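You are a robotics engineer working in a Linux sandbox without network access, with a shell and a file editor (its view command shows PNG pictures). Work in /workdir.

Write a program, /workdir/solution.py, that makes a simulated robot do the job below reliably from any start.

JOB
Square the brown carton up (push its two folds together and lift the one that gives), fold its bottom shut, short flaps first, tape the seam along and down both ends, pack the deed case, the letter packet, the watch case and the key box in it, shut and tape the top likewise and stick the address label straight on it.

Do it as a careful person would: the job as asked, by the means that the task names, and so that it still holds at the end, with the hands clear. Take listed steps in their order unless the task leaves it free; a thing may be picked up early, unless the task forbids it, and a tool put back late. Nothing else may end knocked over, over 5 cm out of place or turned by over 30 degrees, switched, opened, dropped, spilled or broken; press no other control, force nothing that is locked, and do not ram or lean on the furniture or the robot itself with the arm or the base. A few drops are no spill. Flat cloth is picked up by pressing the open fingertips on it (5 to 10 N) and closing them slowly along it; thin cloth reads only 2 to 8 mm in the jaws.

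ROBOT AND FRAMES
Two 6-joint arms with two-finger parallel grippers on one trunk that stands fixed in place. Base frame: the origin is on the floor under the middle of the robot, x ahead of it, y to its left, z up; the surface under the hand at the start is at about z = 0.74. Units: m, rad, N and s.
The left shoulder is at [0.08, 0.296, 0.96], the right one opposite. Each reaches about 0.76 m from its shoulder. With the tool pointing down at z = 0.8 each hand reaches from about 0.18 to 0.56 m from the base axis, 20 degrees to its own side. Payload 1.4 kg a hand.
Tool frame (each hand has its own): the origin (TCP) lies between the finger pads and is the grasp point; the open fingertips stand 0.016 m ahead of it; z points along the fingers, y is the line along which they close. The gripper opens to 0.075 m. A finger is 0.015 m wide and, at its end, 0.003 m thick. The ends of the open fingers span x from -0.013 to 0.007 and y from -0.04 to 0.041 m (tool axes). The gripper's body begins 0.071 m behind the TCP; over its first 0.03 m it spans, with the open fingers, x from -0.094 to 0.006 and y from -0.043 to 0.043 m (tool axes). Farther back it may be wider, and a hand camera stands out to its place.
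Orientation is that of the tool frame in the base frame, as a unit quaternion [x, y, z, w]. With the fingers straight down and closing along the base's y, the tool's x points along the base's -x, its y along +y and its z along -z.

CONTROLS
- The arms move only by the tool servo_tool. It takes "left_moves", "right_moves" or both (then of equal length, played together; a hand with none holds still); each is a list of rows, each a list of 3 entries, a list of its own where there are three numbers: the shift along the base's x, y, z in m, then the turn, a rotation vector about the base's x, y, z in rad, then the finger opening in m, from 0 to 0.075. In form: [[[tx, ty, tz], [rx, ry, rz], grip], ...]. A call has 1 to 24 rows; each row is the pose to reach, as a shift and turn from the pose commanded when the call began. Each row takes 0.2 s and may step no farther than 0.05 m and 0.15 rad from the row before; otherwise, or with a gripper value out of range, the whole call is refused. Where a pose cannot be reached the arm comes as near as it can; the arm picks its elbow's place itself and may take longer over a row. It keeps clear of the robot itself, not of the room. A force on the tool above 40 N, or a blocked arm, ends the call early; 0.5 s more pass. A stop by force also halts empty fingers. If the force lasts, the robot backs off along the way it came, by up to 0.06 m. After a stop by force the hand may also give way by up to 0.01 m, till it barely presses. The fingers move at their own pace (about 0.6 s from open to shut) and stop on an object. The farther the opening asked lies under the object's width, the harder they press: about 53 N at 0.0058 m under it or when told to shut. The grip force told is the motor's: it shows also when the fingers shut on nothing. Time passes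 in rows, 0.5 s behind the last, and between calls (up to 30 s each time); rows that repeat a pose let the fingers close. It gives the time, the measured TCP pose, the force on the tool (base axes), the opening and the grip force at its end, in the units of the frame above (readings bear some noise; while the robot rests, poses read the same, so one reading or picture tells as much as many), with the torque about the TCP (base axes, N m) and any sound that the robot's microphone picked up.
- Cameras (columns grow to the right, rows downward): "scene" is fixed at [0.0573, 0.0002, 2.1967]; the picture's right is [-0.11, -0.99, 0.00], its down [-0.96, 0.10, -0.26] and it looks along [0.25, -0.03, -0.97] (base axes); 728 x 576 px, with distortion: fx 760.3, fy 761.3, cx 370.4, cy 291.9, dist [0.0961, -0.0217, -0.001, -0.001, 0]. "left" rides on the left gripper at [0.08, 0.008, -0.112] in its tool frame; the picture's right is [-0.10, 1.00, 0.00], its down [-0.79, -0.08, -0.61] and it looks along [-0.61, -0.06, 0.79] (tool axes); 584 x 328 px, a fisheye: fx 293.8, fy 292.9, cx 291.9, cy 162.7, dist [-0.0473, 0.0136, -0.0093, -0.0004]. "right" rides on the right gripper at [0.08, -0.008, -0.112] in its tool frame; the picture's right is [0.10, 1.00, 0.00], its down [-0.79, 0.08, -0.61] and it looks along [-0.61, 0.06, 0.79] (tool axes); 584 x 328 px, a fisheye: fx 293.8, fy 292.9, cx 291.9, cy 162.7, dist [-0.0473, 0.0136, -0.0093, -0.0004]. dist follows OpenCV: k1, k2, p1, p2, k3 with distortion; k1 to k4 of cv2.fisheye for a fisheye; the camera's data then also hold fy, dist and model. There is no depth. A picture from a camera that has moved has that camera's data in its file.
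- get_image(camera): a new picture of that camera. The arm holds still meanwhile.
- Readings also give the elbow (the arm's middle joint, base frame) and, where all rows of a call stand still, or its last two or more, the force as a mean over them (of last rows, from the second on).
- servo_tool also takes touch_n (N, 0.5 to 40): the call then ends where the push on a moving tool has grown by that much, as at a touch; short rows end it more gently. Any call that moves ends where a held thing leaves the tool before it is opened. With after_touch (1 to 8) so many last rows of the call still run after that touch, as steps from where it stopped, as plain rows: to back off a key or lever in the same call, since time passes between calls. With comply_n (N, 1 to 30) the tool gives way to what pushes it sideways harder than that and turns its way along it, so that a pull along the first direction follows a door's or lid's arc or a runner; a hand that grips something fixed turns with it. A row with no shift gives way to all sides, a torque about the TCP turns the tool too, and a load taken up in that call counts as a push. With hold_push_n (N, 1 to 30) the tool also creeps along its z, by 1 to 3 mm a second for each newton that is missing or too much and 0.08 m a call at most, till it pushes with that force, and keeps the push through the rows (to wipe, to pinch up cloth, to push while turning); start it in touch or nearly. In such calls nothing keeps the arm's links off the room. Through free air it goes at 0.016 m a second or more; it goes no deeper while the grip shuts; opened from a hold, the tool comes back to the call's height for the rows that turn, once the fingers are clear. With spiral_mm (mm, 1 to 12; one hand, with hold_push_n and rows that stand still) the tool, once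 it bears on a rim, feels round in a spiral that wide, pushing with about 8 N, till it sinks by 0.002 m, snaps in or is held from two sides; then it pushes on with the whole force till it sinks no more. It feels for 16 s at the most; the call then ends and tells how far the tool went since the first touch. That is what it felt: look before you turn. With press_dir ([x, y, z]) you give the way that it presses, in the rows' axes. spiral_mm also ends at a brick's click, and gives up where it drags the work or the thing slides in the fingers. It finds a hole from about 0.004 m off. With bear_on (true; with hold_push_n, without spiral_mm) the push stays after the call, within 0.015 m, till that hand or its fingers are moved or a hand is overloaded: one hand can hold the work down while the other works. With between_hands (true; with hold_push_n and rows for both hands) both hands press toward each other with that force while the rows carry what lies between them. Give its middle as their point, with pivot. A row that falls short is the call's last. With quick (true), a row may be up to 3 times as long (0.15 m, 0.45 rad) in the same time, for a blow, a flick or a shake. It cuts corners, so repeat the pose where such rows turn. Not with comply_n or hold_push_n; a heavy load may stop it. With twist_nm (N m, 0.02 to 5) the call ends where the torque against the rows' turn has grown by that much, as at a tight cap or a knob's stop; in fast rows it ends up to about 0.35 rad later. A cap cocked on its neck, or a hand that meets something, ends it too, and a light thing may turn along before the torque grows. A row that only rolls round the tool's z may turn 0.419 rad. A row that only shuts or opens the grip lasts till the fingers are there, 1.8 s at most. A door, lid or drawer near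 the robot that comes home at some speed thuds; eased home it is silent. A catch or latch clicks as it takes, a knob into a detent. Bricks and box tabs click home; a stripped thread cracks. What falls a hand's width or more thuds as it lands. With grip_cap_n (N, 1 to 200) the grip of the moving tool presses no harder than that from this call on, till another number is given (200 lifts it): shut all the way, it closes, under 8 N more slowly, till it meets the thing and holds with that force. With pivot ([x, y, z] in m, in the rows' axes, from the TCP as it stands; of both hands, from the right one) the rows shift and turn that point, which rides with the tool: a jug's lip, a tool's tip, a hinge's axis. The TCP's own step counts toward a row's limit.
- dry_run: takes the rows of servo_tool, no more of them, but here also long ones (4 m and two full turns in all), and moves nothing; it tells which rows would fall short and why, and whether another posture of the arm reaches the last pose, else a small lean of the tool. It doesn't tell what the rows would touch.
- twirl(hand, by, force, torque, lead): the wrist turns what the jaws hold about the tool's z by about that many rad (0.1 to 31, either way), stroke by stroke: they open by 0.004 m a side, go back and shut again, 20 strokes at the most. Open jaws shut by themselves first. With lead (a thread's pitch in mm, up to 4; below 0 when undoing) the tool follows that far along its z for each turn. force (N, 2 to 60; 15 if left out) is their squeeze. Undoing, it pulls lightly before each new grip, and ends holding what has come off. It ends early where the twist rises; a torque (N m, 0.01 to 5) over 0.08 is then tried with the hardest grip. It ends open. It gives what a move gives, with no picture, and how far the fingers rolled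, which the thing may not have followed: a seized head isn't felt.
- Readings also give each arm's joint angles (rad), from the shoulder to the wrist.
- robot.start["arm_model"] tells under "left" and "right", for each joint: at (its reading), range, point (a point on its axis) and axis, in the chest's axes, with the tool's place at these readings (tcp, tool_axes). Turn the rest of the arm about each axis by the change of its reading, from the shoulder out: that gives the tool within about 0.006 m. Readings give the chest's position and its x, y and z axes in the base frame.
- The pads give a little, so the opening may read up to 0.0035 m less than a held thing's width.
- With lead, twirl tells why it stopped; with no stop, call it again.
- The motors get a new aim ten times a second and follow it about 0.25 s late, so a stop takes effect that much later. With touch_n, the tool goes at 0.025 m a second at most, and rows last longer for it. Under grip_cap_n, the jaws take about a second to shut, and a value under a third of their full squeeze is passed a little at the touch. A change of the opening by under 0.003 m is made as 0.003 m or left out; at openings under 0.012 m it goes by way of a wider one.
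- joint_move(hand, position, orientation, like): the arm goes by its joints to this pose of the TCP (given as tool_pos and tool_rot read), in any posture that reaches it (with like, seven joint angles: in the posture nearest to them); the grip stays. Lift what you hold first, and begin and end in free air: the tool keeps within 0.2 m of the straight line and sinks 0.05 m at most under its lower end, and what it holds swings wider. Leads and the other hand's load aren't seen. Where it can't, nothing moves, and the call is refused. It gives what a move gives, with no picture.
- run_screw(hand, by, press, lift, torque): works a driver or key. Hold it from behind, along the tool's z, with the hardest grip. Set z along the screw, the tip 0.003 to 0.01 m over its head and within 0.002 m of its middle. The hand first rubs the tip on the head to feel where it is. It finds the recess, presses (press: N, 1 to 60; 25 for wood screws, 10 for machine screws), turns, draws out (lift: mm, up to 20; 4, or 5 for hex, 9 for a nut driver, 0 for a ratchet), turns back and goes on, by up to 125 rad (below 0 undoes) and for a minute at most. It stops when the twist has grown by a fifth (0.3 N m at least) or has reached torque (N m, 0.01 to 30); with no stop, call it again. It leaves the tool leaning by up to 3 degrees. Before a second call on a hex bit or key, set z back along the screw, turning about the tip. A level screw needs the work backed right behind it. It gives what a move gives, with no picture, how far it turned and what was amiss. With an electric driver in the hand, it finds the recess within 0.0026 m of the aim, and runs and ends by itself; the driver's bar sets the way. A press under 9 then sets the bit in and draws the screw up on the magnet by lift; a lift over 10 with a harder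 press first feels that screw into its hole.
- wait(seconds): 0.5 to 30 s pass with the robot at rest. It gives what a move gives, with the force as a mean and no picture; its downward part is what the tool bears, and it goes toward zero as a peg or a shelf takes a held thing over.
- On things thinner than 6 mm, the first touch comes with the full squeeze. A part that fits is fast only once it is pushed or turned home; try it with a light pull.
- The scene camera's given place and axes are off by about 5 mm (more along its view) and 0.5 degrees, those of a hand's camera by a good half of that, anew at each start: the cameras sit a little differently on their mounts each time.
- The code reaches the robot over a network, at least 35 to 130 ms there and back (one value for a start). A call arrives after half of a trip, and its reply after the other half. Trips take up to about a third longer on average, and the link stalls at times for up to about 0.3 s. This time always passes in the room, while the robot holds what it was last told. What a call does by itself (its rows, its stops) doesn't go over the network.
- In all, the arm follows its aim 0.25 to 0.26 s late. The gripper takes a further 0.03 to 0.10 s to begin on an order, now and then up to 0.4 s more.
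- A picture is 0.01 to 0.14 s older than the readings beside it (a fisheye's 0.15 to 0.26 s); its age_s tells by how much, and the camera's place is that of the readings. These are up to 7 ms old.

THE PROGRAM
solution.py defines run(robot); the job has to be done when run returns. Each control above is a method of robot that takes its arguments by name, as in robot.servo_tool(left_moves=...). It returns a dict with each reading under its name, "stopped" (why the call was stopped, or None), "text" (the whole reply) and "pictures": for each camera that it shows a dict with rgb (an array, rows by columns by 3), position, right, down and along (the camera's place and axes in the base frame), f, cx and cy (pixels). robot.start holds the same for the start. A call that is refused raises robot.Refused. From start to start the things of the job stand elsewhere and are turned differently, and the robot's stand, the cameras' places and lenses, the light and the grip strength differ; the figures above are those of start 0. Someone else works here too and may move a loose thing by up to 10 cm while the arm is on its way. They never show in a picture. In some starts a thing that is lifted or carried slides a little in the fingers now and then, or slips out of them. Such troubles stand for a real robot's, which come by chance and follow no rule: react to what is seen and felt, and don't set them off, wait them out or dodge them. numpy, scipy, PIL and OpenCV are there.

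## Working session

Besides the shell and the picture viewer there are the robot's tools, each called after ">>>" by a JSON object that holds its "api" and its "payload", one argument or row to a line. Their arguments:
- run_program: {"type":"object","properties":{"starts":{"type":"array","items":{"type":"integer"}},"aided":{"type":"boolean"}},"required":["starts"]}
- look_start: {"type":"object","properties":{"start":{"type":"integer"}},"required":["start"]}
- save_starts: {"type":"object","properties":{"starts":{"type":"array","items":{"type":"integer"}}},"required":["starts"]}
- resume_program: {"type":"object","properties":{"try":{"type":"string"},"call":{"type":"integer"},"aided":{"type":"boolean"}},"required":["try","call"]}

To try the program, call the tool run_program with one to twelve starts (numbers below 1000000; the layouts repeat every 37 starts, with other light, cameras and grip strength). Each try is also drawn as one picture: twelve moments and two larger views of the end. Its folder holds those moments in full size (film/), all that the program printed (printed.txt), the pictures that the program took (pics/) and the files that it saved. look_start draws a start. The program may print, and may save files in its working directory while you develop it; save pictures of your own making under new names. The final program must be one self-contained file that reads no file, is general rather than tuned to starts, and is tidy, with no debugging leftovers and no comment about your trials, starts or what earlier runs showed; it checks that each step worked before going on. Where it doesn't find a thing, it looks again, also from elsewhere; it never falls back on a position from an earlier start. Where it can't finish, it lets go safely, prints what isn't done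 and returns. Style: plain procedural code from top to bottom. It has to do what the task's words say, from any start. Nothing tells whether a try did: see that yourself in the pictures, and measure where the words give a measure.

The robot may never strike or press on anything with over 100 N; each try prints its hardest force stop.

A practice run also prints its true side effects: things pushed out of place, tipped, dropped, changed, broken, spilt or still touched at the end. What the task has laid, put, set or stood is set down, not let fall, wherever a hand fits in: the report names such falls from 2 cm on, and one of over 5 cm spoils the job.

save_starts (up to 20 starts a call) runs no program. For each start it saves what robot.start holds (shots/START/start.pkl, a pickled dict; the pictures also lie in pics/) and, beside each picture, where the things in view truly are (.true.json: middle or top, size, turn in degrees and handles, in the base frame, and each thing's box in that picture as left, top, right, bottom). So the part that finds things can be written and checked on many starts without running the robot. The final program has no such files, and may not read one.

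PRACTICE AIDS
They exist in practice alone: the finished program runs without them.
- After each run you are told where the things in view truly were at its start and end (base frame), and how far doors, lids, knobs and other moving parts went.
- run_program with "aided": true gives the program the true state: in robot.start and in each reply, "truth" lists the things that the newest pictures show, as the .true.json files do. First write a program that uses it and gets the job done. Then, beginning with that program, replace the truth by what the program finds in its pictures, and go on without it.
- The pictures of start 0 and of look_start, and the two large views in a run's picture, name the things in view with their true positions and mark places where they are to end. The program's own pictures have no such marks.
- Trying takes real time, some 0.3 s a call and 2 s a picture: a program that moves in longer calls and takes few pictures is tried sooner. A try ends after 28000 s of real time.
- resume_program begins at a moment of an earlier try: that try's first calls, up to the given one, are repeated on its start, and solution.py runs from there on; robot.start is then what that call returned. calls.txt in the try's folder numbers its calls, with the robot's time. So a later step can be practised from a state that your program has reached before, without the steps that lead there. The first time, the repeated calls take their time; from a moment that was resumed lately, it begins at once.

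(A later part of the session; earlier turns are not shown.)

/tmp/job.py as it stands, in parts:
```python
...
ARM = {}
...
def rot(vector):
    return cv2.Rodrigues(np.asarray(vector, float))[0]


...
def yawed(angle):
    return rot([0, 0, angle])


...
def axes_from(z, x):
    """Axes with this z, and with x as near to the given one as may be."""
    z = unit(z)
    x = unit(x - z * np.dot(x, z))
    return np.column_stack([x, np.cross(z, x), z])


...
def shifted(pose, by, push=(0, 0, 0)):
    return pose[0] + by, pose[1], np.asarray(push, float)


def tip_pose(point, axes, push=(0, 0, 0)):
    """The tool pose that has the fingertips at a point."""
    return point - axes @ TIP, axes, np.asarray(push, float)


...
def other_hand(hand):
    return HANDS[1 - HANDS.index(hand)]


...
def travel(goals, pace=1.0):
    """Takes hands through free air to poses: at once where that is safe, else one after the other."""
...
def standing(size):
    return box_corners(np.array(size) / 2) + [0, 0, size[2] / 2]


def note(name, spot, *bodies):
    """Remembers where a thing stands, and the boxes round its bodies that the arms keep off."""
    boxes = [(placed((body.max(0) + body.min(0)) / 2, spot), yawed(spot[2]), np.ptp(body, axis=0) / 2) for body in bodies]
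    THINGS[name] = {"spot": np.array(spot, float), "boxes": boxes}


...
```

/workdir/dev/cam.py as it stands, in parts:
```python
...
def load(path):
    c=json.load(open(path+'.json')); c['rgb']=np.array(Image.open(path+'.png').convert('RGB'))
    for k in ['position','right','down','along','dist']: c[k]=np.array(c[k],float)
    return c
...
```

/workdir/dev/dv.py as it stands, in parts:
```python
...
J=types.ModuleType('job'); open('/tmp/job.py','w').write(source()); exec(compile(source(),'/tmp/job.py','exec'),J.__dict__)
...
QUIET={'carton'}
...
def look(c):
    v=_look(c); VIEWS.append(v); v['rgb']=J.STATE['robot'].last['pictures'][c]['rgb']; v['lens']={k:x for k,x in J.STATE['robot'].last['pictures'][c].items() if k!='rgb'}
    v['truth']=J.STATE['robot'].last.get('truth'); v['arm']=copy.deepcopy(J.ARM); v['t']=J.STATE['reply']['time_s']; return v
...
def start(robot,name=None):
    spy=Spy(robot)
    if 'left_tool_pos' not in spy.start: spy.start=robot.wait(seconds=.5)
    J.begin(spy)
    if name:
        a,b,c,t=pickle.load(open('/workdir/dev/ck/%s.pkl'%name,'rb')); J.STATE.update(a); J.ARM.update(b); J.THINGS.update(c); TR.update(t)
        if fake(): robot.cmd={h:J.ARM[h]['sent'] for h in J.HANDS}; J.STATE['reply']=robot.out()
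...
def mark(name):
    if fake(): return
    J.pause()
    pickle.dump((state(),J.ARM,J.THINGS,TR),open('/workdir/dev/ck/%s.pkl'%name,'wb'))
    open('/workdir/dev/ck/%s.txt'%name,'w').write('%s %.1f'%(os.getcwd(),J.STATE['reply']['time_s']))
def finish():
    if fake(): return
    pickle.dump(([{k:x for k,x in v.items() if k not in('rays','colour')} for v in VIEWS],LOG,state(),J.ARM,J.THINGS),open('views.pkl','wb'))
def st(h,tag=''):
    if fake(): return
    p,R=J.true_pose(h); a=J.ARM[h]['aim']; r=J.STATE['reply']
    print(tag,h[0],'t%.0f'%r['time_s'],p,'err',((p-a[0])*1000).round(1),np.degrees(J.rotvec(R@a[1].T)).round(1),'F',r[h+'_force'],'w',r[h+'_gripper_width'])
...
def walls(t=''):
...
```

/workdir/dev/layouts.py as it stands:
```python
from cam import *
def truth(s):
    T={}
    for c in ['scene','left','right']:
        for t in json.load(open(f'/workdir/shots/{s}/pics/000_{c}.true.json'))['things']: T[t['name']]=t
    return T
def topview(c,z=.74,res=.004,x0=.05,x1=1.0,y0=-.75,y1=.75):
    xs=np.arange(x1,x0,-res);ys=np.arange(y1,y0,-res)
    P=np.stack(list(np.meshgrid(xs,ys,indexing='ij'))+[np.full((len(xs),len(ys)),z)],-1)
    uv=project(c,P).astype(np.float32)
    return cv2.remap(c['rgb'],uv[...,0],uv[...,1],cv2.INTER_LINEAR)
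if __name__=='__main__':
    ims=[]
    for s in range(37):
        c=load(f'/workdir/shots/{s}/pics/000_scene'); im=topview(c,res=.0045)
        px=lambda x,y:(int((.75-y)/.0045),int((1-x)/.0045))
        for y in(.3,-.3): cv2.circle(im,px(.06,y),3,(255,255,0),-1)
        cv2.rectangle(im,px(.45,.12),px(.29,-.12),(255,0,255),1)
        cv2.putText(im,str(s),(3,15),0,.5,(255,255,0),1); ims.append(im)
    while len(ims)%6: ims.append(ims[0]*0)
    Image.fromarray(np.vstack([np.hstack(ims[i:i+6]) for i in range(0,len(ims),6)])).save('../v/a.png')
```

```bash
cd /workdir; cat dev/dv.py; cat dev/sheet.py; cat dev/gunik.py; cat dev/fake.py
```

```text
"""dev harness: builds the program from src/, adds logging, checkpoints and truth"""
import glob,os,pickle,sys,types,copy
import numpy as np
np.set_printoptions(precision=3,suppress=True,linewidth=170)
def source(): return ''.join(open(f).read() for f in sorted(glob.glob('/workdir/dev/src/*.py')))
J=types.ModuleType('job'); open('/tmp/job.py','w').write(source()); exec(compile(source(),'/tmp/job.py','exec'),J.__dict__)
STOPLEN=[110]; TR={}; LOG=[]; VIEWS=[]
def fake(): return type(J.STATE['robot'].robot).__name__=='Fake'
class Spy:
    def __init__(s,r): s.robot=r; s.start=r.start; s.Refused=r.Refused
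    def servo_tool(s,**k):
        r=s.robot.servo_tool(**k)
        if r['stopped']: print('   STOP t%.0f'%r['time_s'],r['stopped'][:STOPLEN[0]])
        for l in r['text'].split('\n'):
            if 'stops so far' not in l and not l.startswith(('time_s','left_','right_','chest','left joints','right joints','stopped')): print('   NOTE t%.0f'%r['time_s'],l[:170])
        return r
    def wait(s,**k): return s.robot.wait(**k)
    def get_image(s,camera):
        r=s.robot.get_image(camera=camera)
        for t in r.get('truth') or []: TR[t['name']]=t
        s.last=r; return r
_play=J.play
def play(paths,jaws=(),**k):
    worst={}
    for h,P in paths.items():
        o=J.other_hand(h)
        for i,p in enumerate(P):
            op=paths[o][min(i,len(paths[o])-1)] if o in paths else J.ARM[o]['aim']
            names=['table','plate']+[n for n,t in J.THINGS.items() for b in t['boxes']]+['arm','ik']
            g=np.r_[J.gaps(h,p,J.arm_balls(o,op,J.ARM[o]['opening'])),min(J.reach_margin(h,p),.01)]; g[0]+=.006; g[-2]+=.005
            for n,d in zip(names,g):
                if n not in QUIET and d<worst.get((h[0],n),(-.001,))[0]: worst[h[0],n]=(round(float(d),3),i,len(P))
    if worst: print('   WARN',worst)
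    if not fake() and any(n=='plate' and v[0]<-.012 or n=='ik' and v[0]<-.1 for (h,n),v in worst.items()): raise RuntimeError('plate or ik')
    ok=_play(paths,jaws,**k)
    if ok and not fake():
        for h in paths:
            q=J.joints_for(h,J.ARM[h]['sent'])
            if q is not None: LOG.append((h,q,J.read_joints(h),J.motor_torques(h)))
    return ok
QUIET={'carton'}
J.play=play
_look=J.look
def look(c):
    v=_look(c); VIEWS.append(v); v['rgb']=J.STATE['robot'].last['pictures'][c]['rgb']; v['lens']={k:x for k,x in J.STATE['robot'].last['pictures'][c].items() if k!='rgb'}
    v['truth']=J.STATE['robot'].last.get('truth'); v['arm']=copy.deepcopy(J.ARM); v['t']=J.STATE['reply']['time_s']; return v
J.look=look
def start(robot,name=None):
    spy=Spy(robot)
    if 'left_tool_pos' not in spy.start: spy.start=robot.wait(seconds=.5)
    J.begin(spy)
    if name:
        a,b,c,t=pickle.load(open('/workdir/dev/ck/%s.pkl'%name,'rb')); J.STATE.update(a); J.ARM.update(b); J.THINGS.update(c); TR.update(t)
        if fake(): robot.cmd={h:J.ARM[h]['sent'] for h in J.HANDS}; J.STATE['reply']=robot.out()
def state(): return {k:v for k,v in J.STATE.items() if k not in('robot','reply') and k[0]!='rays'}
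def mark(name):
    if fake(): return
    J.pause()
    pickle.dump((state(),J.ARM,J.THINGS,TR),open('/workdir/dev/ck/%s.pkl'%name,'wb'))
    open('/workdir/dev/ck/%s.txt'%name,'w').write('%s %.1f'%(os.getcwd(),J.STATE['reply']['time_s']))
def finish():
    if fake(): return
    pickle.dump(([{k:x for k,x in v.items() if k not in('rays','colour')} for v in VIEWS],LOG,state(),J.ARM,J.THINGS),open('views.pkl','wb'))
def st(h,tag=''):
    if fake(): return
    p,R=J.true_pose(h); a=J.ARM[h]['aim']; r=J.STATE['reply']
    print(tag,h[0],'t%.0f'%r['time_s'],p,'err',((p-a[0])*1000).round(1),np.degrees(J.rotvec(R@a[1].T)).round(1),'F',r[h+'_force'],'w',r[h+'_gripper_width'])
def carton(tag='',cam='scene'):
    J.look(cam); out=[]
    for t in J.STATE['robot'].last.get('truth') or []:
        n=t['name']
        if n=='brown carton': out.append('C %s yaw %s tilt %s'%(t['centre'],t['yaw'],t['tilt']))
        elif n=='brown carton inside': out.append('I %s'%t['top'])
        elif n.startswith('brown carton') and 'now' in t and abs(t['now'])>=1 and 'back wall' not in n: out.append(''.join(w[:2] for w in n.split()[2:4])+' %.0f'%t['now'])
    print(tag,'' if fake() else ' | '.join(sorted(out)))
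def load(run):
    """offline: views of a run, with the program's state as at its end"""
    d=sorted(glob.glob('/workdir/runs/*'),key=os.path.getmtime)[-1] if run=='last' else glob.glob('/workdir/runs/%s*'%run)[0]
    V,L,a,b,c=pickle.load(open(d+'/views.pkl','rb'))
    for k in [k for k in J.STATE if k[0]=='rays']: del J.STATE[k]
    J.STATE.update(a); J.ARM.update(b); J.THINGS.clear(); J.THINGS.update(c)
    for v in V:
        if v['camera']!='scene': J.STATE['reply']={v['camera']+'_joint angles':np.insert(v['joints'],2,0)}
        v.update(J.view_of(v['camera'],dict(v['lens'],rgb=v['rgb'])))
    return V,L
def pixels(v,P):
    import cam
    c=dict(v['lens']); p,R=J.camera_pose(v); c['position']=p; c['right'],c['down'],c['along']=R.T; c['dist']=np.array(c['dist']); c['rgb']=v['rgb']
    return c if P is None else cam.project(c,P)
def from_truth(s):
    from layouts import truth
    T=dict(TR) if s is None else {**truth(s),**TR}
    for n,(size,_) in J.GOODS.items():
      if n in T: J.note(n,[*T[n]['centre'][:2],np.radians(T[n]['yaw'])],J.standing(size))
    t=T['address label']; a=np.radians(t['yaw']+90); J.note('feeder',[t['centre'][0]+.026*np.cos(a),t['centre'][1]+.026*np.sin(a),a],J.standing(J.FEEDER))
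    if 'red tape gun' not in T: return
    t=T['red tape gun']; J.note('gun',[*t['centre'][:2],np.radians(t['yaw'])],J.standing([.11,.11,.06])+[.033,.007,0],J.standing([.13,.022,.045])+[-.088,-.017,0],J.standing([.07,.05,.06])+[.12,-.037,0])
X,Y,Z=np.eye(3); rad=np.radians; deg=np.degrees

def walls(t=''):
    J.look('scene'); r=J.STATE['reply']
    if fake(): return
    new={x['name'][13:]:x for x in J.STATE['robot'].last.get('truth') or [] if x['name'].startswith('brown carton ')}
    a=[180-x['now'] if n=='back wall' else x['now'] for n,x in new.items() if n.endswith('wall') and 'now' in x]
    print(t,'t%.0f'%r['time_s'],r['left_force'],r['right_force'],'a',a[:1],*['%s%s'%(h[0],new[h+' wall']['centre']) for h in ('left','right','back') if h+' wall' in new][:2],
      *['%s%s %.0f'%(h[0],e[0],new['%s %s flap'%(h,e)]['now']) for e in('bottom','top') for h in('left','right','front','back') if abs(new.get('%s %s flap'%(h,e),{'now':0})['now'])>=1])
    return a[0] if a else None

def true_rim(look=True):
    if look: J.look('scene')
    l,r=(np.array(TR['brown carton %s wall'%h]['centre']) for h in J.HANDS); d=l-r
    yaw=np.arctan2(-d[0],d[1]); c=(l+r)/2+[0,0,.051]-np.array(GAUGE)
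    J.note('carton',[c[0],c[1],yaw],J.standing([.17,.26,c[2]-.74+.08]))
    return c,J.yawed(yaw)
GAUGE=[.007,.004,0]
import sys,glob,os
from PIL import Image, ImageDraw
# usage: sheet.py run pattern cols scale [crop l,t,r,b] [indices]
def last(): return sorted(glob.glob('/workdir/runs/*'),key=os.path.getmtime)[-1]
a=sys.argv[1:]
run=last() if a[0]=='last' else glob.glob('/workdir/runs/%s*'%a[0])[0]
fs=[]
for pat in a[1].split(','): fs+=glob.glob(run+'/'+(pat if '/' in pat else 'pics/*'+pat)+'*.png')
fs=sorted(set(fs),key=lambda f:(int(os.path.basename(f).split('_')[0]) if os.path.basename(f)[0].isdigit() else 0,f))
fs=[f for f in fs if not os.path.basename(f).startswith('000_')]
cols=int(a[2]);sc=float(a[3])
crop=tuple(map(int,a[4].split(','))) if len(a)>4 and a[4]!='-' else None
if len(a)>5: fs=eval('fs[%s]'%a[5]) if ':' in a[5] else [fs[int(i)] for i in a[5].split(',')]
ims=[]
for f in fs:
    im=Image.open(f).convert('RGB')
    if crop and (im.size[0]>600 or 'scene' not in a[1]): im=im.crop(crop)
    im=im.resize((int(im.size[0]*sc),int(im.size[1]*sc)),Image.LANCZOS)
    ImageDraw.Draw(im).text((3,3),os.path.basename(f)[:-4],fill=(255,255,0)); ims.append(im)
w=max(i.size[0] for i in ims);h=max(i.size[1] for i in ims)
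W=Image.new('RGB',(w*min(cols,len(ims)),h*-(-len(ims)//cols)))
for i,im in enumerate(ims): W.paste(im,((i%cols)*w,(i//cols)*h))
W.save('/workdir/v/a.png'); print(run,len(ims),W.size)
from lib import *
def gunR(d,al):
    gz=np.cross(Z,d); return rv(gz*al)@np.column_stack([-Z,-d,gz])
def tool(roller,G,beta,flip=False,gx=-.06):
    T=rv([0,-beta,0])@(rv([0,0,np.pi]) if flip else np.eye(3))@DOWN
    return roller+G@[gx-.142,.032,-.005],G@T
if __name__=='__main__':
  for flip in (False,True):
   for beta in (0,.4,.75):
    out=[]
    for psi in range(60,271,15):
        d=np.array([np.cos(np.radians(psi)),np.sin(np.radians(psi)),0]); best=(-9,)
        for cx in (.36,.40,.44,.48):
          for cy in (-.15,-.08,0,.07):
            m=9
            for zt in (.843,.92):
                c=np.array([cx,cy,zt])
                for s,dz,al in ((-.135,-.05,0),(-.135,.02,0),(0,.012,.5),(.135,.012,1.),(.135,-.06,1.1),(.15,-.06,.5)):
                    p,R=tool(c+d*s+Z*dz,gunR(d,al),beta,flip); m=min(m,margin('right',p,R))
                    m=min(m,boxdist(*spheres('right',p,R,.02),*PLATE)*10)
            if m>best[0]: best=(round(m,2),cx,cy)
        if best[0]>-.1: out.append('%d:%s'%(psi,tuple(map(float,best))))
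    print(flip,beta,' '.join(out))
"""kinematic stand-in: python fake.py START [lx,ly,lz rx,ry,rz]"""
import sys,pickle,importlib.util
sys.path.insert(0,'/workdir/dev')
from kin import *
from layouts import truth
class Fake:
    class Refused(Exception): pass
    fake=True
    def __init__(s,n,start=None):
        s.start=start or pickle.load(open(f'/workdir/shots/{n}/start.pkl','rb')); s.T=list(truth(n).values()); s.start['truth']=s.T
        s.r=dict(s.start); s.cmd={h:(np.array(s.r[h+'_tool_pos']),Rot.from_quat(s.r[h+'_tool_rot']).as_matrix()) for h in('left','right')}
    def out(s):
        r=dict(s.r); r['stopped']=None; r['text']='time_s'
        for h,(p,R) in s.cmd.items():
            r[h+'_tool_pos']=p; r[h+'_tool_rot']=Rot.from_matrix(R).as_quat(); q=ik(h,p,R)
            if q is not None: r[h+'_joint angles']=np.insert(q,2,0)
            r[h+'_mean force']=[0,0,0]
        return r
    def servo_tool(s,left_moves=None,right_moves=None,**kw):
        for h,m in (('left',left_moves),('right',right_moves)):
            if m:
                a=np.array([[0,0,0]]+[r[0] for r in m]); assert np.linalg.norm(np.diff(a,axis=0),axis=1).max()<=(.15 if kw.get('quick') else .05)
                s.cmd[h]=(s.cmd[h][0]+m[-1][0],rv(m[-1][1])@s.cmd[h][1]); s.r[h+'_gripper_width']=m[-1][2]
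        s.r['time_s']+=.2*len(left_moves or right_moves)+.6
        return s.out()
    def wait(s,seconds): s.r['time_s']+=seconds; return s.out()
    def get_image(s,camera): return {'pictures':s.start['pictures'],'truth':s.T}
if __name__=='__main__':
    f=Fake(int(sys.argv[1]))
    D=np.array([[-1,0,0],[0,1,0],[0,0,-1.]])
    for h,a in zip(('left','right'),sys.argv[2:]):
        f.cmd[h]=(np.array(eval(a),float),D)
    f.start.update(f.out())
    sp=importlib.util.spec_from_file_location('s','/workdir/solution.py'); m=importlib.util.module_from_spec(sp); sp.loader.exec_module(m); m.run(f)
    print('time',f.r['time_s'])
```

```bash
cd /workdir; ls runs/054_start19/ runs/054_start19/film runs/054_start19/pics; cat runs/054_start19/printed.txt; cat start0/pics/000_scene.json | head -30; python - <<'E'
import json
for t in json.load(open('/workdir/shots/19/pics/000_scene.true.json')):
    print(t)
E
```

```text
runs/054_start19/:
calls.txt
film
film.png
pics
printed.txt
solution.py
views.pkl

runs/054_start19/film:
00_0s.png
01_19s.png
02_32s.png
03_51s.png
04_73s.png
05_85s.png
06_102s.png
07_117s.png
08_140s.png
09_165s.png
10_175s.png
11_189s.png

runs/054_start19/pics:
137_scene.json
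137_scene.png
142_scene.json
142_scene.png
144_scene.json
144_scene.png
147_scene.json
147_scene.png
151_scene.json
151_scene.png
held t165 [1.2, 0.8, 0.6] [-1.4, -0.9, 2.0] a [91.5] l[0.406, 0.114, 0.871] b[0.488, -0.005, 0.871] lb 1 rb 89 bb -1
left t172 [3.4, -1.0, 3.0] [-2.1, -0.5, 0.0] a [92.3] l[0.403, 0.115, 0.871] b[0.485, -0.004, 0.872] lb 97 rb 88 bb -1 ft 2
roll t175 [0.0, 0.3, 6.8] [0.5, -11.8, 26.1] a [92.3] l[0.406, 0.118, 0.875] b[0.48, -0.006, 0.873] lb 98 rb 93 bb 34 ft 7 bt -1
 r t175 [ 0.462 -0.097  0.927] err [-9.4 -2.5 -4.9] [ 1.2  9.1 -1. ] F [0.5, -11.8, 26.1] w 0.0043
off t178 [-0.2, -0.4, -0.3] [0.3, -6.1, 13.8] a [92.3] l[0.406, 0.119, 0.878] b[0.481, -0.004, 0.875] lb 94 rb 93 bb 36 ft 6
near t188 [-0.2, -1.5, 10.2] [0.7, -2.7, 15.2] a [92.3] l[0.412, 0.12, 0.879] b[0.486, -0.003, 0.875] lb 90 rb 94 fb 90 bb 38 ft 2 bt 2
{"position": [0.0573, 0.0002, 2.1967], "right": [-0.1067, -0.9943, 0.0], "down": [-0.9611, 0.1032, -0.2563], "along": [0.2548, -0.0274, -0.9666], "f": 760.3, "cx": 370.4, "cy": 291.9, "fy": 761.3, "dist": [0.0961, -0.0217, -0.001, -0.001, 0], "model": "radial", "age_s": 0.093}time_s
things
```

View /workdir/runs/054_start19/film.png

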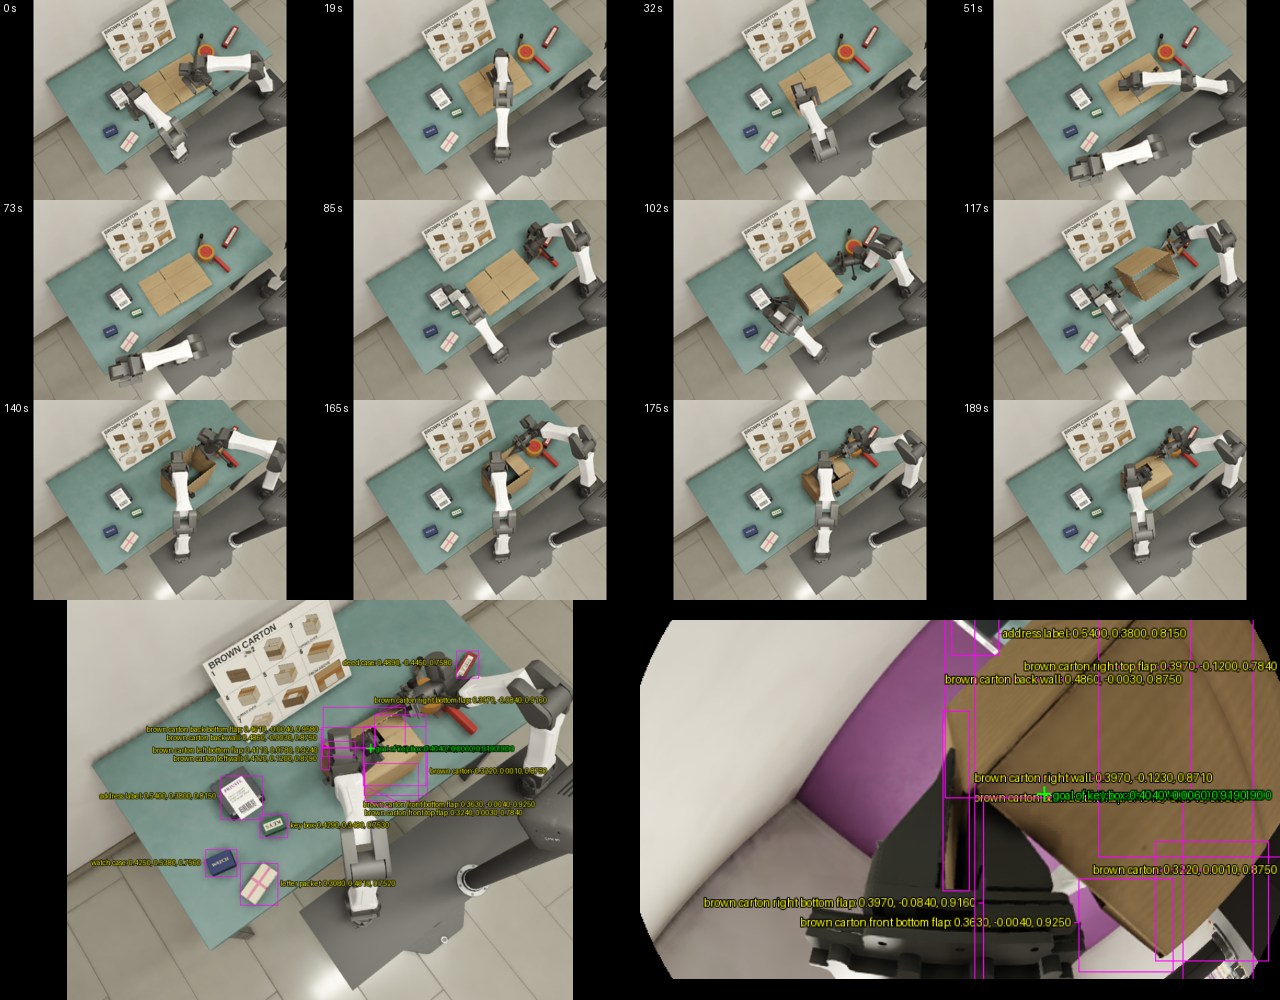

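```bash
cd /workdir; python - <<'E'
import json
for t in json.load(open('/workdir/shots/19/pics/000_scene.true.json'))['things']:
    if 'carton' not in t['name']: print(t)
E
cat dev/src/c_see.py dev/src/d_things.py
```

```text
{'name': 'deed case', 'centre': [0.489, -0.445, 0.758], 'size': [0.16, 0.036, 0.036], 'yaw': 113.0, 'tilt': 0, 'foot_top_z': [0.74, 0.776], 'box': [541, 73, 592, 141]}
{'name': 'letter packet', 'centre': [0.308, 0.481, 0.752], 'size': [0.112, 0.054, 0.024], 'yaw': 110.0, 'tilt': 0, 'foot_top_z': [0.74, 0.764], 'box': [249, 379, 303, 439]}
{'name': 'watch case', 'centre': [0.425, 0.538, 0.756], 'size': [0.075, 0.052, 0.032], 'yaw': -101.0, 'tilt': 0, 'foot_top_z': [0.74, 0.772], 'box': [199, 359, 244, 398]}
{'name': 'key box', 'centre': [0.429, 0.348, 0.753], 'size': [0.07, 0.045, 0.026], 'yaw': 77.0, 'tilt': 0, 'foot_top_z': [0.74, 0.766]}
{'name': 'address label', 'centre': [0.54, 0.38, 0.815], 'size': [0.076, 0.114, 0.0], 'yaw': -90.0, 'tilt': 0, 'foot_top_z': [0.814, 0.816], 'box': [221, 253, 277, 316]}
{'name': 'label feeder', 'centre': [0.566, 0.38, 0.777], 'size': [0.12, 0.118, 0.075], 'yaw': -90.0, 'tilt': 0, 'foot_top_z': [0.74, 0.815], 'box': [205, 239, 273, 318]}


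# ---------------------------------------------------------------- pictures
# Colours are (log red/green, log blue/green, log green), each less the table top's.

COLOURS = {
    "table": lambda r, b, v: (np.hypot(r, b) < 0.08) & (v > -1.1),
    "card": lambda r, b, v: (r > 0.24) & (r < 0.62) & (b < -0.15) & (b > -0.52) & (b < 0.25 - r),
    "tape": lambda r, b, v: (r > 0.36) & (r < 0.95) & (b < -0.52),
    "red": lambda r, b, v: (r > 0.72) & (b < -0.06) & (b > -0.35),
    "wine": lambda r, b, v: (r > 0.6) & (b > -0.06) & (b < 0.11),
    "pink": lambda r, b, v: (r > 0.36) & (b > 0.06) & (b > 0.3 * r - 0.07) & (b < 0.7 * r) & (v > -0.6),
    "blue": lambda r, b, v: (b > 0.28) & (r < 0.25) & (r > -0.15) & (v < -0.2),
    "green": lambda r, b, v: (r < -0.04) & (b < -0.1) & (r + b < -0.2),
    "white": lambda r, b, v: (r > 0.13) & (r < 0.36) & (abs(b) < 0.14) & (v > 0.15),
    "dark": lambda r, b, v: (r > 0.1) & (r < 0.3) & (b > -0.05) & (b < 0.2) & (v < -0.25),
}


def pixel_rays(picture):
    """The direction of every pixel in the camera's axes."""
    rows, columns = np.indices(picture["rgb"].shape[:2])
    x, y = (columns - picture["cx"]) / picture["f"], (rows - picture["cy"]) / picture["fy"]
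    k = picture["dist"]
    if picture["model"] == "fisheye":
        angle = radius = np.hypot(x, y) + 1e-9
        for _ in range(10):
            angle = radius / np.polyval([*k[3::-1], 1], angle ** 2)
        return np.dstack([np.sin(angle) * x / radius, np.sin(angle) * y / radius, np.cos(angle)])
    a, b = x, y
    for _ in range(10):
        r2 = a * a + b * b
        scale = np.polyval([k[4], k[1], k[0], 1], r2)
        a, b = ((x - 2 * k[2] * a * b - k[3] * (r2 + 2 * a * a)) / scale,
                (y - k[2] * (r2 + 2 * b * b) - 2 * k[3] * a * b) / scale)
    return unit(np.dstack([a, b, np.ones_like(a)]))


def camera_pose(view, errors=None):
    """Where a picture was truly taken from, given the errors of the arm and of the camera's mount."""
    place, axes = view["given"]
    if view["camera"] == "scene":
        mount = STATE.get("scene mount", np.zeros(6)) if errors is None else errors
        return place + mount[:3], rot(mount[3:]) @ axes
    arm = ARM[view["camera"]]
    offset, shift, mount = (arm["offset"], arm["shift"], arm["mount"]) if errors is None else np.split(errors, [6, 9])
    read, true = view["tool"], chain(view["camera"], view["joints"] + offset)
    return (true[0] + shift + true[1] @ (read[1].T @ (place - read[0]) + mount[:3]),
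            true[1] @ rot(mount[3:]) @ read[1].T @ axes)


def on_level(view, rays, height):
    """Where rays meet a level plane; far away if they don't."""
    place, axes = camera_pose(view)
    rays = rays @ axes.T
    return place + rays * ((height - place[2]) / np.minimum(rays[..., 2:], -1e-3))


def view_of(camera, picture):
    if ("rays", camera) not in STATE:
        STATE["rays", camera] = pixel_rays(picture)
    view = {"camera": camera, "rays": STATE["rays", camera], "f": picture["f"],
            "given": (np.array(picture["position"], float),
                      np.column_stack([picture[name] for name in ("right", "down", "along")]))}
    if camera in HANDS:
        view.update(joints=read_joints(camera), tool=chain(camera, read_joints(camera))[:2])
    logs = np.log(cv2.GaussianBlur(picture["rgb"].astype(np.float32), (0, 0), 0.7) + 6)
    colour = np.dstack([logs[..., 0] - logs[..., 1], logs[..., 2] - logs[..., 1], logs[..., 1]])
    ground = on_level(view, view["rays"][::3, ::3], TABLE)
    sample = colour[::3, ::3][(abs(ground[..., 0] - 0.5) < 0.2) & (abs(ground[..., 1]) < 0.65)]
    sample = sample[sample[:, 2] > 3.8]
    known = STATE["table"].get(camera)
    if known is None:
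        known = np.median(sample[abs(sample[:, 0] - np.percentile(sample[:, 0], 10)) < 0.05], axis=0)
    sample = sample[np.hypot(*(sample[:, :2] - known[:2]).T) < 0.06]
    if len(sample) > 400:
        known = np.r_[np.median(sample[:, :2], axis=0), np.percentile(sample[:, 2], 65)]
    STATE["table"][camera] = known
    view["colour"] = colour - known.astype(np.float32)
    return view


def look(camera):
    return view_of(camera, STATE["robot"].get_image(camera=camera)["pictures"][camera])


def mask_of(view, *names):
    return np.any([COLOURS[name](*view["colour"].transpose(2, 0, 1)) for name in names], axis=0)


def grown(mask, pixels):
    kernel = cv2.getStructuringElement(cv2.MORPH_ELLIPSE, (2 * abs(pixels) + 1,) * 2)
    return (cv2.dilate if pixels > 0 else cv2.erode)(mask.astype(np.uint8), kernel) > 0


def blobs(view, mask, height, join=2):
    """The patches of a mask that lie over the table, largest first: (area, points at that height, mask)."""
    ground = on_level(view, view["rays"], height)
    mask = mask & (ground[..., 0] > STATE.get("table edge", 0.15) - 0.03) & (ground[..., 0] < 0.9)
    mask &= abs(ground[..., 1]) < 0.8
    area = abs(np.cross(np.gradient(ground, axis=0), np.gradient(ground, axis=1))[..., 2])
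    count, labels = cv2.connectedComponents(grown(mask, join).astype(np.uint8))
    areas = np.bincount(labels[mask], area[mask], count)
    patches = [(areas[i], mask & (labels == i)) for i in np.argsort(-areas)[:6] if i and areas[i] > 5e-5]
    return [(size, ground[patch], patch) for size, patch in patches]


def outline(view, inside, outside=None, level=0.13, measure=None):
    """Rays along the border between two masks, placed between the pixels by the colour's change."""
    outside = mask_of(view, "table") if outside is None else outside
    measure = (np.hypot(view["colour"][..., 0], view["colour"][..., 1]) if measure is None else measure) - level
    border = grown(inside, 3) & grown(outside, 3)
    found = []
    for down, right in ((1, 0), (0, 1)):
        height, width = border.shape[0] - down, border.shape[1] - right
        a, b = measure[:height, :width], measure[down:, right:]
        at = border[:height, :width] & border[down:, right:] & (a * b < 0)
        share = (a[at] / (a[at] - b[at]))[:, None]
        found.append(view["rays"][:height, :width][at] * (1 - share) + view["rays"][down:, right:][at] * share)
    found = unit(np.vstack(found))
    return found[::len(found) // 500 + 1]


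def rim_edges(rays, corners):
    """For each ray, the two corners (in camera axes) of the nearest edge of a convex body's outline."""
    first, second = np.nonzero(~np.eye(len(corners), dtype=bool))
    normals = unit(np.cross(corners[first], corners[second]) + 1e-15)
    rim = np.flatnonzero((normals @ corners.T).max(1) < 1e-9)
    nearest = rim[(rays @ normals[rim].T).argmax(1)]
    return first[nearest], second[nearest]


def fit_outlines(outlines, model, start, spread, tolerances=(16, 8, 4, 2, 1.2, 1.2)):
    """Adjusts numbers till convex bodies match outlines (view, rays). model(numbers) gives for each outline
    the camera's pose and the body's corners. Returns the numbers and each outline's misses in pixels."""
    def seen(numbers):
        return [(corners - pose[0]) @ pose[1] for pose, corners in model(numbers)]

    def misses(numbers, edges):
        return [view["f"] * (rays * unit(np.cross(corners[i], corners[j]))).sum(1)
                for (view, rays), corners, (i, j) in zip(outlines, seen(numbers), edges)]

    numbers, spread = np.array(start, float), np.asarray(spread, float)
    for tolerance in np.repeat(tolerances, 2):
        edges = [rim_edges(rays, corners) for (_, rays), corners in zip(outlines, seen(numbers))]
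        miss = np.concatenate(misses(numbers, edges))
        slopes = np.column_stack([(np.concatenate(misses(numbers + 1e-5 * e, edges)) - miss) * 1e5
                                  for e in np.eye(len(numbers))])
        weighted = slopes.T * (0.1 / (tolerance ** 2 + miss ** 2) / (1 + (miss / tolerance / 2) ** 2))
        numbers = numbers - np.linalg.solve(weighted @ slopes + np.diag(spread ** -2),
                                            weighted @ miss + (numbers - start) / spread ** 2)
    edges = [rim_edges(rays, corners) for (_, rays), corners in zip(outlines, seen(numbers))]
    return numbers, misses(numbers, edges)


def placed(corners, spot):
    """A body's corners when it stands on the table at a spot (x, y, turn)."""
    return corners @ yawed(spot[2]).T + [spot[0], spot[1], TABLE]


def fit_on_table(outlines, bodies, starts, spread=(0.05, 0.05, 0.6)):
    """The best spot of a thing, one body an outline, and the share of the outlines that it explains."""
    cameras = [camera_pose(view) for view, _ in outlines]
    fits = [fit_outlines(outlines, lambda spot: [(c, placed(b, spot)) for c, b in zip(cameras, bodies)], start, spread)
            for start in starts]
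    return max(((spot, (abs(np.concatenate(miss)) < 1.5).mean()) for spot, miss in fits), key=lambda fit: fit[1])


def viewing_pose(hand, eyes, target, twist=0.0, raised=0.2):
    """A free pose with the hand's camera at one of the eyes and the target clear of the fingers, or None."""
    s = SIDE[hand]
    mount = axes_from([-0.61, -0.06 * s, 0.79], np.array([-0.1 * s, 1, 0]))
    beside = balls_now(other_hand(hand))
    for eye in np.array(eyes, float):
        choices = []
        for roll in np.arange(0, 2 * np.pi, 0.15):
            axes = axes_from(target - eye, unit([0.3, 0.5, 0.1])) @ yawed(roll) @ rot([-raised, 0, 0]) @ mount.T
            pose = (eye - axes @ [0.08, 0.008 * s, -0.112], axes)
            if reach_margin(hand, pose) > 0.12:
                choices.append((abs(joints_for(hand, pose)[5] - twist), roll, pose))
        for _, _, pose in sorted(choices):
            if gaps(hand, pose, beside, opening=OPEN).min() > 0.025:
                return pose
    return None


def look_from(hand, eyes, target, **options):
    pose = viewing_pose(hand, eyes, np.asarray(target, float), **options)
    if pose is None:
        return None
    travel({hand: pose})
    pause()
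    return look(hand)


# ---------------------------------------------------------------- the things on the table

def both_ends(points):
    return np.array([(s * x, y, z) for s in (-1, 1) for x, y, z in points])


# The flat carton about its front wall's middle: x along the tube, y toward the left fold.
# Its flaps differ in length, so each side also has a finer shape of its own.
FLAT = both_ends([(0.13, 0.118, 0.0003), (0.13, 0.118, 0.0069), (0.13, -0.04, 0.0127), (0.13, -0.277, 0.0127),
                  (0.13, -0.277, 0.0061), (0.13, -0.12, 0.0003)])
FLAT_LEFT = both_ends([(0.1306, 0.1184, 0.0003), (0.1306, 0.1184, 0.0033), (0.1264, 0.1184, 0.0069),
                       (0.1306, -0.3, 0.0003), (0.1306, -0.3, 0.0033), (0.1264, -0.3, 0.0222)])
FLAT_RIGHT = both_ends([(0.1306, -0.2772, 0.0127), (0.1306, -0.2772, 0.0095), (0.1264, -0.2772, 0.0061),
                        (0.1306, 0.2, 0.0127), (0.1306, 0.2, 0.0095), (0.1264, 0.2, -0.0114)])
GOODS = {"deed case": ((0.16, 0.036, 0.036), "wine"), "letter packet": ((0.112, 0.054, 0.024), "pink"),
         "watch case": ((0.075, 0.052, 0.032), "blue"), "key box": ((0.07, 0.045, 0.026), "green")}
FEEDER = np.array([0.12, 0.118, 0.075])


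def standing(size):
    return box_corners(np.array(size) / 2) + [0, 0, size[2] / 2]


def note(name, spot, *bodies):
    """Remembers where a thing stands, and the boxes round its bodies that the arms keep off."""
    boxes = [(placed((body.max(0) + body.min(0)) / 2, spot), yawed(spot[2]), np.ptp(body, axis=0) / 2) for body in bodies]
    THINGS[name] = {"spot": np.array(spot, float), "boxes": boxes}


def rectangle_round(points):
    """Middle, direction of the long side, length and width of the least rectangle round points."""
    (x, y), (a, b), degrees = cv2.minAreaRect((points[:, :2] * 1000).astype(np.float32))
    return np.array([x / 1000, y / 1000, wrap(np.radians(degrees + (a < b) * 90), np.pi)]), max(a, b) / 1000, min(a, b) / 1000


def flat_outline(view):
    patches = blobs(view, grown(mask_of(view, "card"), -1), TABLE + 0.01, join=4)
    if not patches or patches[0][0] < 0.01:
        return None, np.zeros((0, 3))
    return patches[0][1], outline(view, grown(patches[0][2], 1), level=0.2)


def find_flat_carton(view):
    points, rays = flat_outline(view)
    if len(rays) < 80:
        return False
    (x, y, turn), _, _ = rectangle_round(points)
    turn = wrap(turn + np.pi / 2, np.pi)
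    starts = [[*(yawed(t) @ [0, 0.08, 0] + [x, y, 0])[:2], t] for t in (turn, 0.0)]
    spot, share = fit_on_table([(view, rays)], [FLAT], starts)
    if share > 0.45:
        note("carton", spot, FLAT)
    return share > 0.45


def find_table_edge(view):
    ground = on_level(view, view["rays"][grown(mask_of(view, "table"), -2)], TABLE)
    ground = ground[(abs(ground[:, 1]) < 0.6) & (abs(ground[:, 0] - 0.5) < 0.4)]
    STATE["table edge"] = np.percentile(ground[:, 0], 0.3)


def calibrate():
    """Learns the errors of the joints' readings and of the cameras' mounts from views of the flat carton."""
    views = []
    for hand in HANDS:
        s = SIDE[hand]
        for eye, twist in (((0.3, 0.3, 1.05), 0), ((0.45, 0.25, 1.0), 1.2), ((0.5, 0.08, 1.0), 1.5), ((0.36, 0.02, 1.0), 0),
                           ((0.24, 0.05, 0.98), -1.3), ((0.3, 0.2, 1.12), -1.3), ((0.22, 0.25, 0.98), 0)):
            middle = placed(np.array([0, -0.08, 0]), THINGS["carton"]["spot"])
            eye = np.array(eye) * [1, s, 1]
            views.append(look_from(hand, [eye, eye + 0.04 * Z, eye + [-0.04, 0.04 * s, 0.04]], middle, twist=twist * s))
        park([hand])
    views.append(look("scene"))
    outlines = [(view, flat_outline(view)[1]) for view in views if view]
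    outlines = [(view, rays) for view, rays in outlines if len(rays) > 50]
    bodies = [FLAT] * len(outlines)
    parts = {"scene": slice(3, 9), "left": slice(9, 24), "right": slice(24, 39)}
    arm_spread = [0.011, 0.009, 0.009, 0.02, 0.03, 0.011] + [0.002] * 3 + [0.003] * 3 + [0.004] * 3
    spread = [0.05, 0.05, 0.1] + [0.005] * 3 + [0.007] * 3 + arm_spread * 2
    start = np.r_[THINGS["carton"]["spot"], np.zeros(36)]

    def model(numbers):
        return [(camera_pose(view, numbers[parts[view["camera"]]]), placed(body, numbers))
                for (view, _), body in zip(outlines, bodies)]

    numbers, _ = fit_outlines(outlines, model, start, spread)
    sides = []
    for view, rays in outlines:
        place, axes = camera_pose(view, numbers[parts[view["camera"]]])
        ways = rays @ axes.T
        ground = place + ways * (TABLE + 0.006 - place[2]) / np.minimum(ways[:, 2:], -1e-3)
        x, y, _ = ((ground - placed(np.zeros(3), numbers)) @ yawed(numbers[2])).T
        sides += [((view, rays[side & (abs(x) > 0.06)]), body) for side, body in ((y > -0.03, FLAT_LEFT), (y < -0.13, FLAT_RIGHT))]
    outlines, bodies = zip(*[side for side in sides if len(side[0][1]) > 5])
    numbers, misses = fit_outlines(outlines, model, start, spread)
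    good = [view["camera"] for (view, _), miss in zip(outlines, misses) if (abs(miss) < 1.5).mean() > 0.7]
    if min(good.count(hand) for hand in HANDS) < 9:
        return False
    STATE["scene mount"] = numbers[parts["scene"]]
    for hand in HANDS:
        ARM[hand].update(zip(("offset", "shift", "mount"), np.split(numbers[parts[hand]], [6, 9])))
        ARM[hand]["aim"] = true_pose(hand)
    note("carton", numbers[:3], FLAT)
    return True
```

```bash
cd /workdir; cat > solution.py <<'E'
import sys; sys.path.insert(0,'/workdir/dev')
from dv import *
def run(robot):
    start(robot,'near19')
    try:
        QUIET.update(['gun']); T=J.together; R,L='right','left'; O=J.on_flap
        rim=(np.array([.40,-.008,.922]),J.yawed(-.05)); J.note('carton',[.4,-.012,0],J.standing([.17,.25,.262]))
        def play(*a,**k): assert J.play(*a,**k)
        def move(*a,**k): assert J.move(*a,**k)
        def braced(h,poses,share=1):
            o=J.other_hand(h); a=J.ARM[o]['aim']; own=a[2]*Z if len(a)>2 else 0
            return {h:poses,o:[(a[0],a[1],own-share*p[2]*[1,1,0]) for p in poses]}
        E=lambda f,reach,aside,w=.003,tilt=1.3,F=0:J.shifted(O(R,rim,X,f,-f,tilt,.003,0,reach,aside),0,-F*Z)
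        def side(h,sd,f,F=0,gap=0,reach=.06,aside=0,lean=.1):
            p=O(h,rim,sd,f,lean,1.0,0,F,reach,aside); return J.shifted(p,rim[1]@(sd*(gap+.005*np.cos(f))),p[2])
        play({R:[E(f,.02,.07) for f in np.linspace(.7,.25,5)]},{R:.02}); move({R:[E(.25,.05,.08,tilt=1.2),E(.25,.055,.15,tilt=1.15)]},.015); walls('out')
        J.ARM[R]['opening']=0; move({R:[side(R,X,0,0,.02,.06,.15),side(R,X,0,0,.02,.06,.05),side(R,X,.2,0,0,.06,.05)]},.02)
        play(braced(R,[side(R,X,f,6,aside=.05) for f in np.linspace(.2,1.57,15)],.6)); walls('far'); st(R); st(L); mark('far19')
        # left goes astride the seam
        def astride(w,lean,y,F,x0):
            A=J.rot([0,-lean,0])@J.axes_from(-Z*np.cos(1.)-Y*np.sin(1.),Y); near=np.array([x0,y,.003])
            return J.tip_pose(rim[0]+rim[1]@(near+J.rot([0,-lean,0])@X*w/2),rim[1]@A,-F*Z)
        play({L:[astride(w,.25,.02,6,-.025) for w in np.linspace(0,.05,6)]},{L:.05}); move({L:[astride(.05,0,.02,10,-.025)]},.01,.06); walls('astride')
        move({R:[J.shifted(J.ARM[R]['aim'],.01*Z),J.shifted(J.ARM[R]['aim'],.05*Z-.08*Y)],L:[astride(.05,0,.02,13,-.025)]},.01); walls('alone'); st(L); J.look(L); J.look(R); mark('shut19')
    except (J.Trouble,AssertionError) as e: print(e); walls('end')
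    finally: finish()
E
python dev/fake.py 19
```

```text
time 16.6
```

>>> {"api": "resume_program", "payload": {
  "try": "054_start19",
  "call": 128,
  "aided": true
}}

```text
start 19: the program ran to its end; ended at 209 s after 15 calls; force stops 0; side effects: cp carton left bottom is still touched; cp carton back bottom is still touched; cp carton front bottom is still touched; picture: runs/055_start19/film.png
truly, at the start (base frame, m): brown carton middle [0.45, 0.122, 0.742], turned -94.0 degrees; deed case middle [0.489, -0.445, 0.758], turned 113.0 degrees; brown carton inside top [0.405, 0.125, 0.823], turned -94.0 degrees; letter packet middle [0.308, 0.481, 0.752], turned 110.0 degrees; watch case middle [0.425, 0.538, 0.756], turned -101.0 degrees; key box middle [0.429, 0.348, 0.753], turned 77.0 degrees; address label middle [0.54, 0.38, 0.815], turned -90.0 degrees; brown carton back bottom flap middle [0.348, -0.031, 0.751], turned to 0.0 degrees (shut 90.0, open 0.0); brown carton front bottom flap middle [0.359, 0.128, 0.742], turned to 0.0 degrees (shut 90.0, open 0.0); brown carton back wall middle [0.439, -0.037, 0.751], turned to 178.0 degrees (shut 90.0, open 0.0); brown carton left bottom flap middle [0.365, 0.168, 0.748], turned to 0.0 degrees (shut 90.0, open 0.0); brown carton left wall middle [0.453, 0.162, 0.748], turned to 2.0 degrees (shut 90.0, open 0.0); label feeder middle [0.566, 0.38, 0.777], turned -90.0 degrees; brown carton back top flap middle [0.53, -0.043, 0.751], turned to 0.0 degrees (shut 90.0, open 0.0); brown carton left top flap middle [0.54, 0.157, 0.748], turned to 0.0 degrees (shut 90.0, open 0.0); brown carton front top flap middle [0.541, 0.116, 0.742], turned to 0.0 degrees (shut 90.0, open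 0.0)
truly, at the end (base frame, m): brown carton middle [0.29, 0.073, 0.874], turned -114.0 degrees; deed case middle [0.489, -0.445, 0.758], turned 113.0 degrees; brown carton inside top [0.365, 0.039, 0.917], turned -114.0 degrees; letter packet middle [0.308, 0.481, 0.752], turned 110.0 degrees; watch case middle [0.425, 0.538, 0.756], turned -101.0 degrees; key box middle [0.429, 0.348, 0.753], turned 77.0 degrees; address label middle [0.54, 0.38, 0.815], turned -90.0 degrees; brown carton back wall middle [0.437, 0.001, 0.871], turned to 92.3 degrees (shut 90.0, open 0.0); brown carton back bottom flap middle [0.437, 0.001, 0.963], turned to 1.6 degrees (shut 90.0, open 0.0); brown carton left bottom flap middle [0.395, 0.111, 0.917], turned to 93.2 degrees (shut 90.0, open 0.0); brown carton front bottom flap middle [0.315, 0.061, 0.955], turned to 40.7 degrees (shut 90.0, open 0.0); brown carton right bottom flap middle [0.332, -0.039, 0.924], turned to 83.8 degrees (shut 90.0, open 0.0); brown carton left wall middle [0.412, 0.148, 0.873], turned to 87.7 degrees (shut 90.0, open 0.0); brown carton back top flap middle [0.435, 0.002, 0.78], turned to 0.7 degrees (shut 90.0, open 0.0); brown carton right wall middle [0.314, -0.075, 0.873], turned to 87.7 degrees (shut 90.0, open 0.0); brown carton left top flap middle [0.411, 0.149, 0.785], turned to 0.0 degrees (shut 90.0, open 0.0)
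truly, parts that move: brown carton back bottom flap turns from 90 (shut) to 0 (open) degrees: 0 at the start, -1.2 to 38.2 on the way, 1.6 at the end; brown carton front bottom flap turns from 90 (shut) to 0 (open) degrees: 0 at the start, 0 to 90.3 on the way, 40.7 at the end; brown carton back wall turns from 90 (shut) to 0 (open) degrees: 178 at the start, 87.7 to 178 on the way, 92.3 at the end; brown carton left bottom flap turns from 90 (shut) to 0 (open) degrees: 0 at the start, 0 to 97.6 on the way, 93.2 at the end; brown carton left wall turns from 90 (shut) to 0 (open) degrees: 2 at the start, 2 to 92.3 on the way, 87.7 at the end; brown carton back top flap turns from 90 (shut) to 0 (open) degrees: 0 at the start, -1.8 to 2.5 on the way, 0.7 at the end; brown carton left top flap turns from 90 (shut) to 0 (open) degrees: 0 at the start, 0 to 0 on the way, 0 at the end; brown carton front top flap turns from 90 (shut) to 0 (open) degrees: 0 at the start, 0 to 6.9 on the way, 0.8 at the end
out t193 [0.3, -0.2, 9.8] [-1.8, 0.6, -1.0] a [91.1] l[0.416, 0.12, 0.871] r[0.393, -0.123, 0.871] lb 90 rb 90 fb 90 bb 15 ft 2
far t200 [0.0, -0.5, 3.3] [1.6, -0.1, 0.4] a [88.0] l[0.369, 0.131, 0.871] r[0.323, -0.108, 0.871] lb 89 rb 88 fb 75 bb 20 bt -2
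 r t200 [ 0.415 -0.082  0.92 ] err [ -1.8  -7.7 -11.3] [-3.1  1.1 -1.1] F [1.6, -0.1, 0.4] w 0.0
 l t200 [0.376 0.031 0.92 ] err [ -4.4   7.8 -11.3] [2.9 1.7 1.3] F [0.0, -0.5, 3.3] w 0.0
astride t204 [-2.8, 0.3, 4.3] [1.5, 0.0, -0.3] a [87.8] l[0.412, 0.147, 0.873] r[0.314, -0.076, 0.873] lb 90 rb 84 fb 41 bb 3
alone t207 [-1.3, -0.2, 3.7] [-1.3, 0.8, -2.0] a [87.7] l[0.412, 0.148, 0.873] r[0.314, -0.075, 0.873] lb 93 rb 84 fb 41 bb 2
 l t207 [0.395 0.038 0.913] err [ -6.5  11.4 -18. ] [4.4 1.9 0.9] F [-1.3, -0.2, 3.7] w 0.0493
```

```bash
cd /workdir; cat > solution.py <<'E'
import sys; sys.path.insert(0,'/workdir/dev')
from dv import *
def run(robot):
    start(robot,'roll19')
    try:
        QUIET.update(['gun']); T=J.together; R,L='right','left'; O=J.on_flap
        rim=(np.array([.40,-.010,.922]),J.yawed(-.04)); J.note('carton',[.4,-.012,0],J.standing([.17,.25,.262]))
        def play(*a,**k): assert J.play(*a,**k)
        def move(*a,**k): assert J.move(*a,**k)
        def braced(h,poses,share=1):
            o=J.other_hand(h); a=J.ARM[o]['aim']; own=a[2]*Z if len(a)>2 else 0
            return {h:poses,o:[(a[0],a[1],own-share*p[2]*[1,1,0]) for p in poses]}
        E=lambda f,reach,aside,w=.003,tilt=1.3,F=0:J.shifted(O(R,rim,X,f,-f,tilt,.003,0,reach,aside),0,-F*Z)
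        def side(h,sd,f,F=0,gap=0,reach=.06,aside=0,lean=.1,w=0):
            p=O(h,rim,sd,f,lean,1.0,-w,F,reach,aside); return J.shifted(p,rim[1]@(sd*(gap+.005*np.cos(f))),p[2])
        move({L:[O(L,rim,Y,1.2,.3,.1,.04,0,.065,.05),J.shifted(O(L,rim,Y,0,.5,.2,.04,reach=.07,aside=.04),.08*Y)]}); walls('off')
        N=lambda f,F=0,gap=0,reach=.058,lean=.3,w=.075:side(L,-X,f,F,gap,reach,.02,lean,w)
        J.ARM[L]['opening']=0; J.travel({L:N(0,0,.04,.07,.1,0)}); move({L:[N(0,lean=.1,w=0)]},.01)
        play(braced(L,[N(1.57*t,7,lean=.1+.2*t,w=.075*t) for t in np.linspace(0,1,16)]),{L:.075}); walls('near')
        play({R:[E(f,.02,.07) for f in np.linspace(.7,.25,5)]},{R:.02}); move({R:[E(.25,.05,.08,tilt=1.2),E(.25,.055,.15,tilt=1.15)]},.015); walls('out')
        J.ARM[R]['opening']=0; move({R:[side(R,X,0,0,.02,.06,.15),side(R,X,0,0,.02,.06,.02),side(R,X,.2,0,0,.06,.02)]},.02)
        play(braced(R,[side(R,X,f,7,aside=.02) for f in np.linspace(.2,1.57,15)])); walls('far'); st(R); st(L); mark('far19')
        play({L:[N(1.57,7,lean=.3-.4*min(1,2*t),w=.075-.055*t) for t in np.linspace(0,1,7)]},{L:.02})
        def astride(w,lean,y,F,x0):
            A=J.rot([0,-lean,0])@J.axes_from(-Z*np.cos(1.)-Y*np.sin(1.),Y); near=np.array([x0,y,.003])
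            return J.tip_pose(rim[0]+rim[1]@(near+J.rot([0,-lean,0])@X*w/2),rim[1]@A,-F*Z)
        move({L:[astride(.02,.3,.03,7,-.038)]},.01)
        play({L:[astride(.02+.03*t,.3,.04,7,-.038+.013*t) for t in np.linspace(0,1,6)]},{L:.05}); move({L:[astride(.05,0,.04,10,-.025)]},.01,.06); walls('astride')
        move({R:[J.shifted(J.ARM[R]['aim'],.01*Z),J.shifted(J.ARM[R]['aim'],.05*Z-.08*Y)],L:[astride(.05,0,.04,13,-.025)]},.01); walls('alone'); st(L); J.look(L); J.look(R); mark('shut19')
    except (J.Trouble,AssertionError) as e: print(e); walls('end')
    finally: finish()
E
python dev/fake.py 19
```

```text
time 32.0
```

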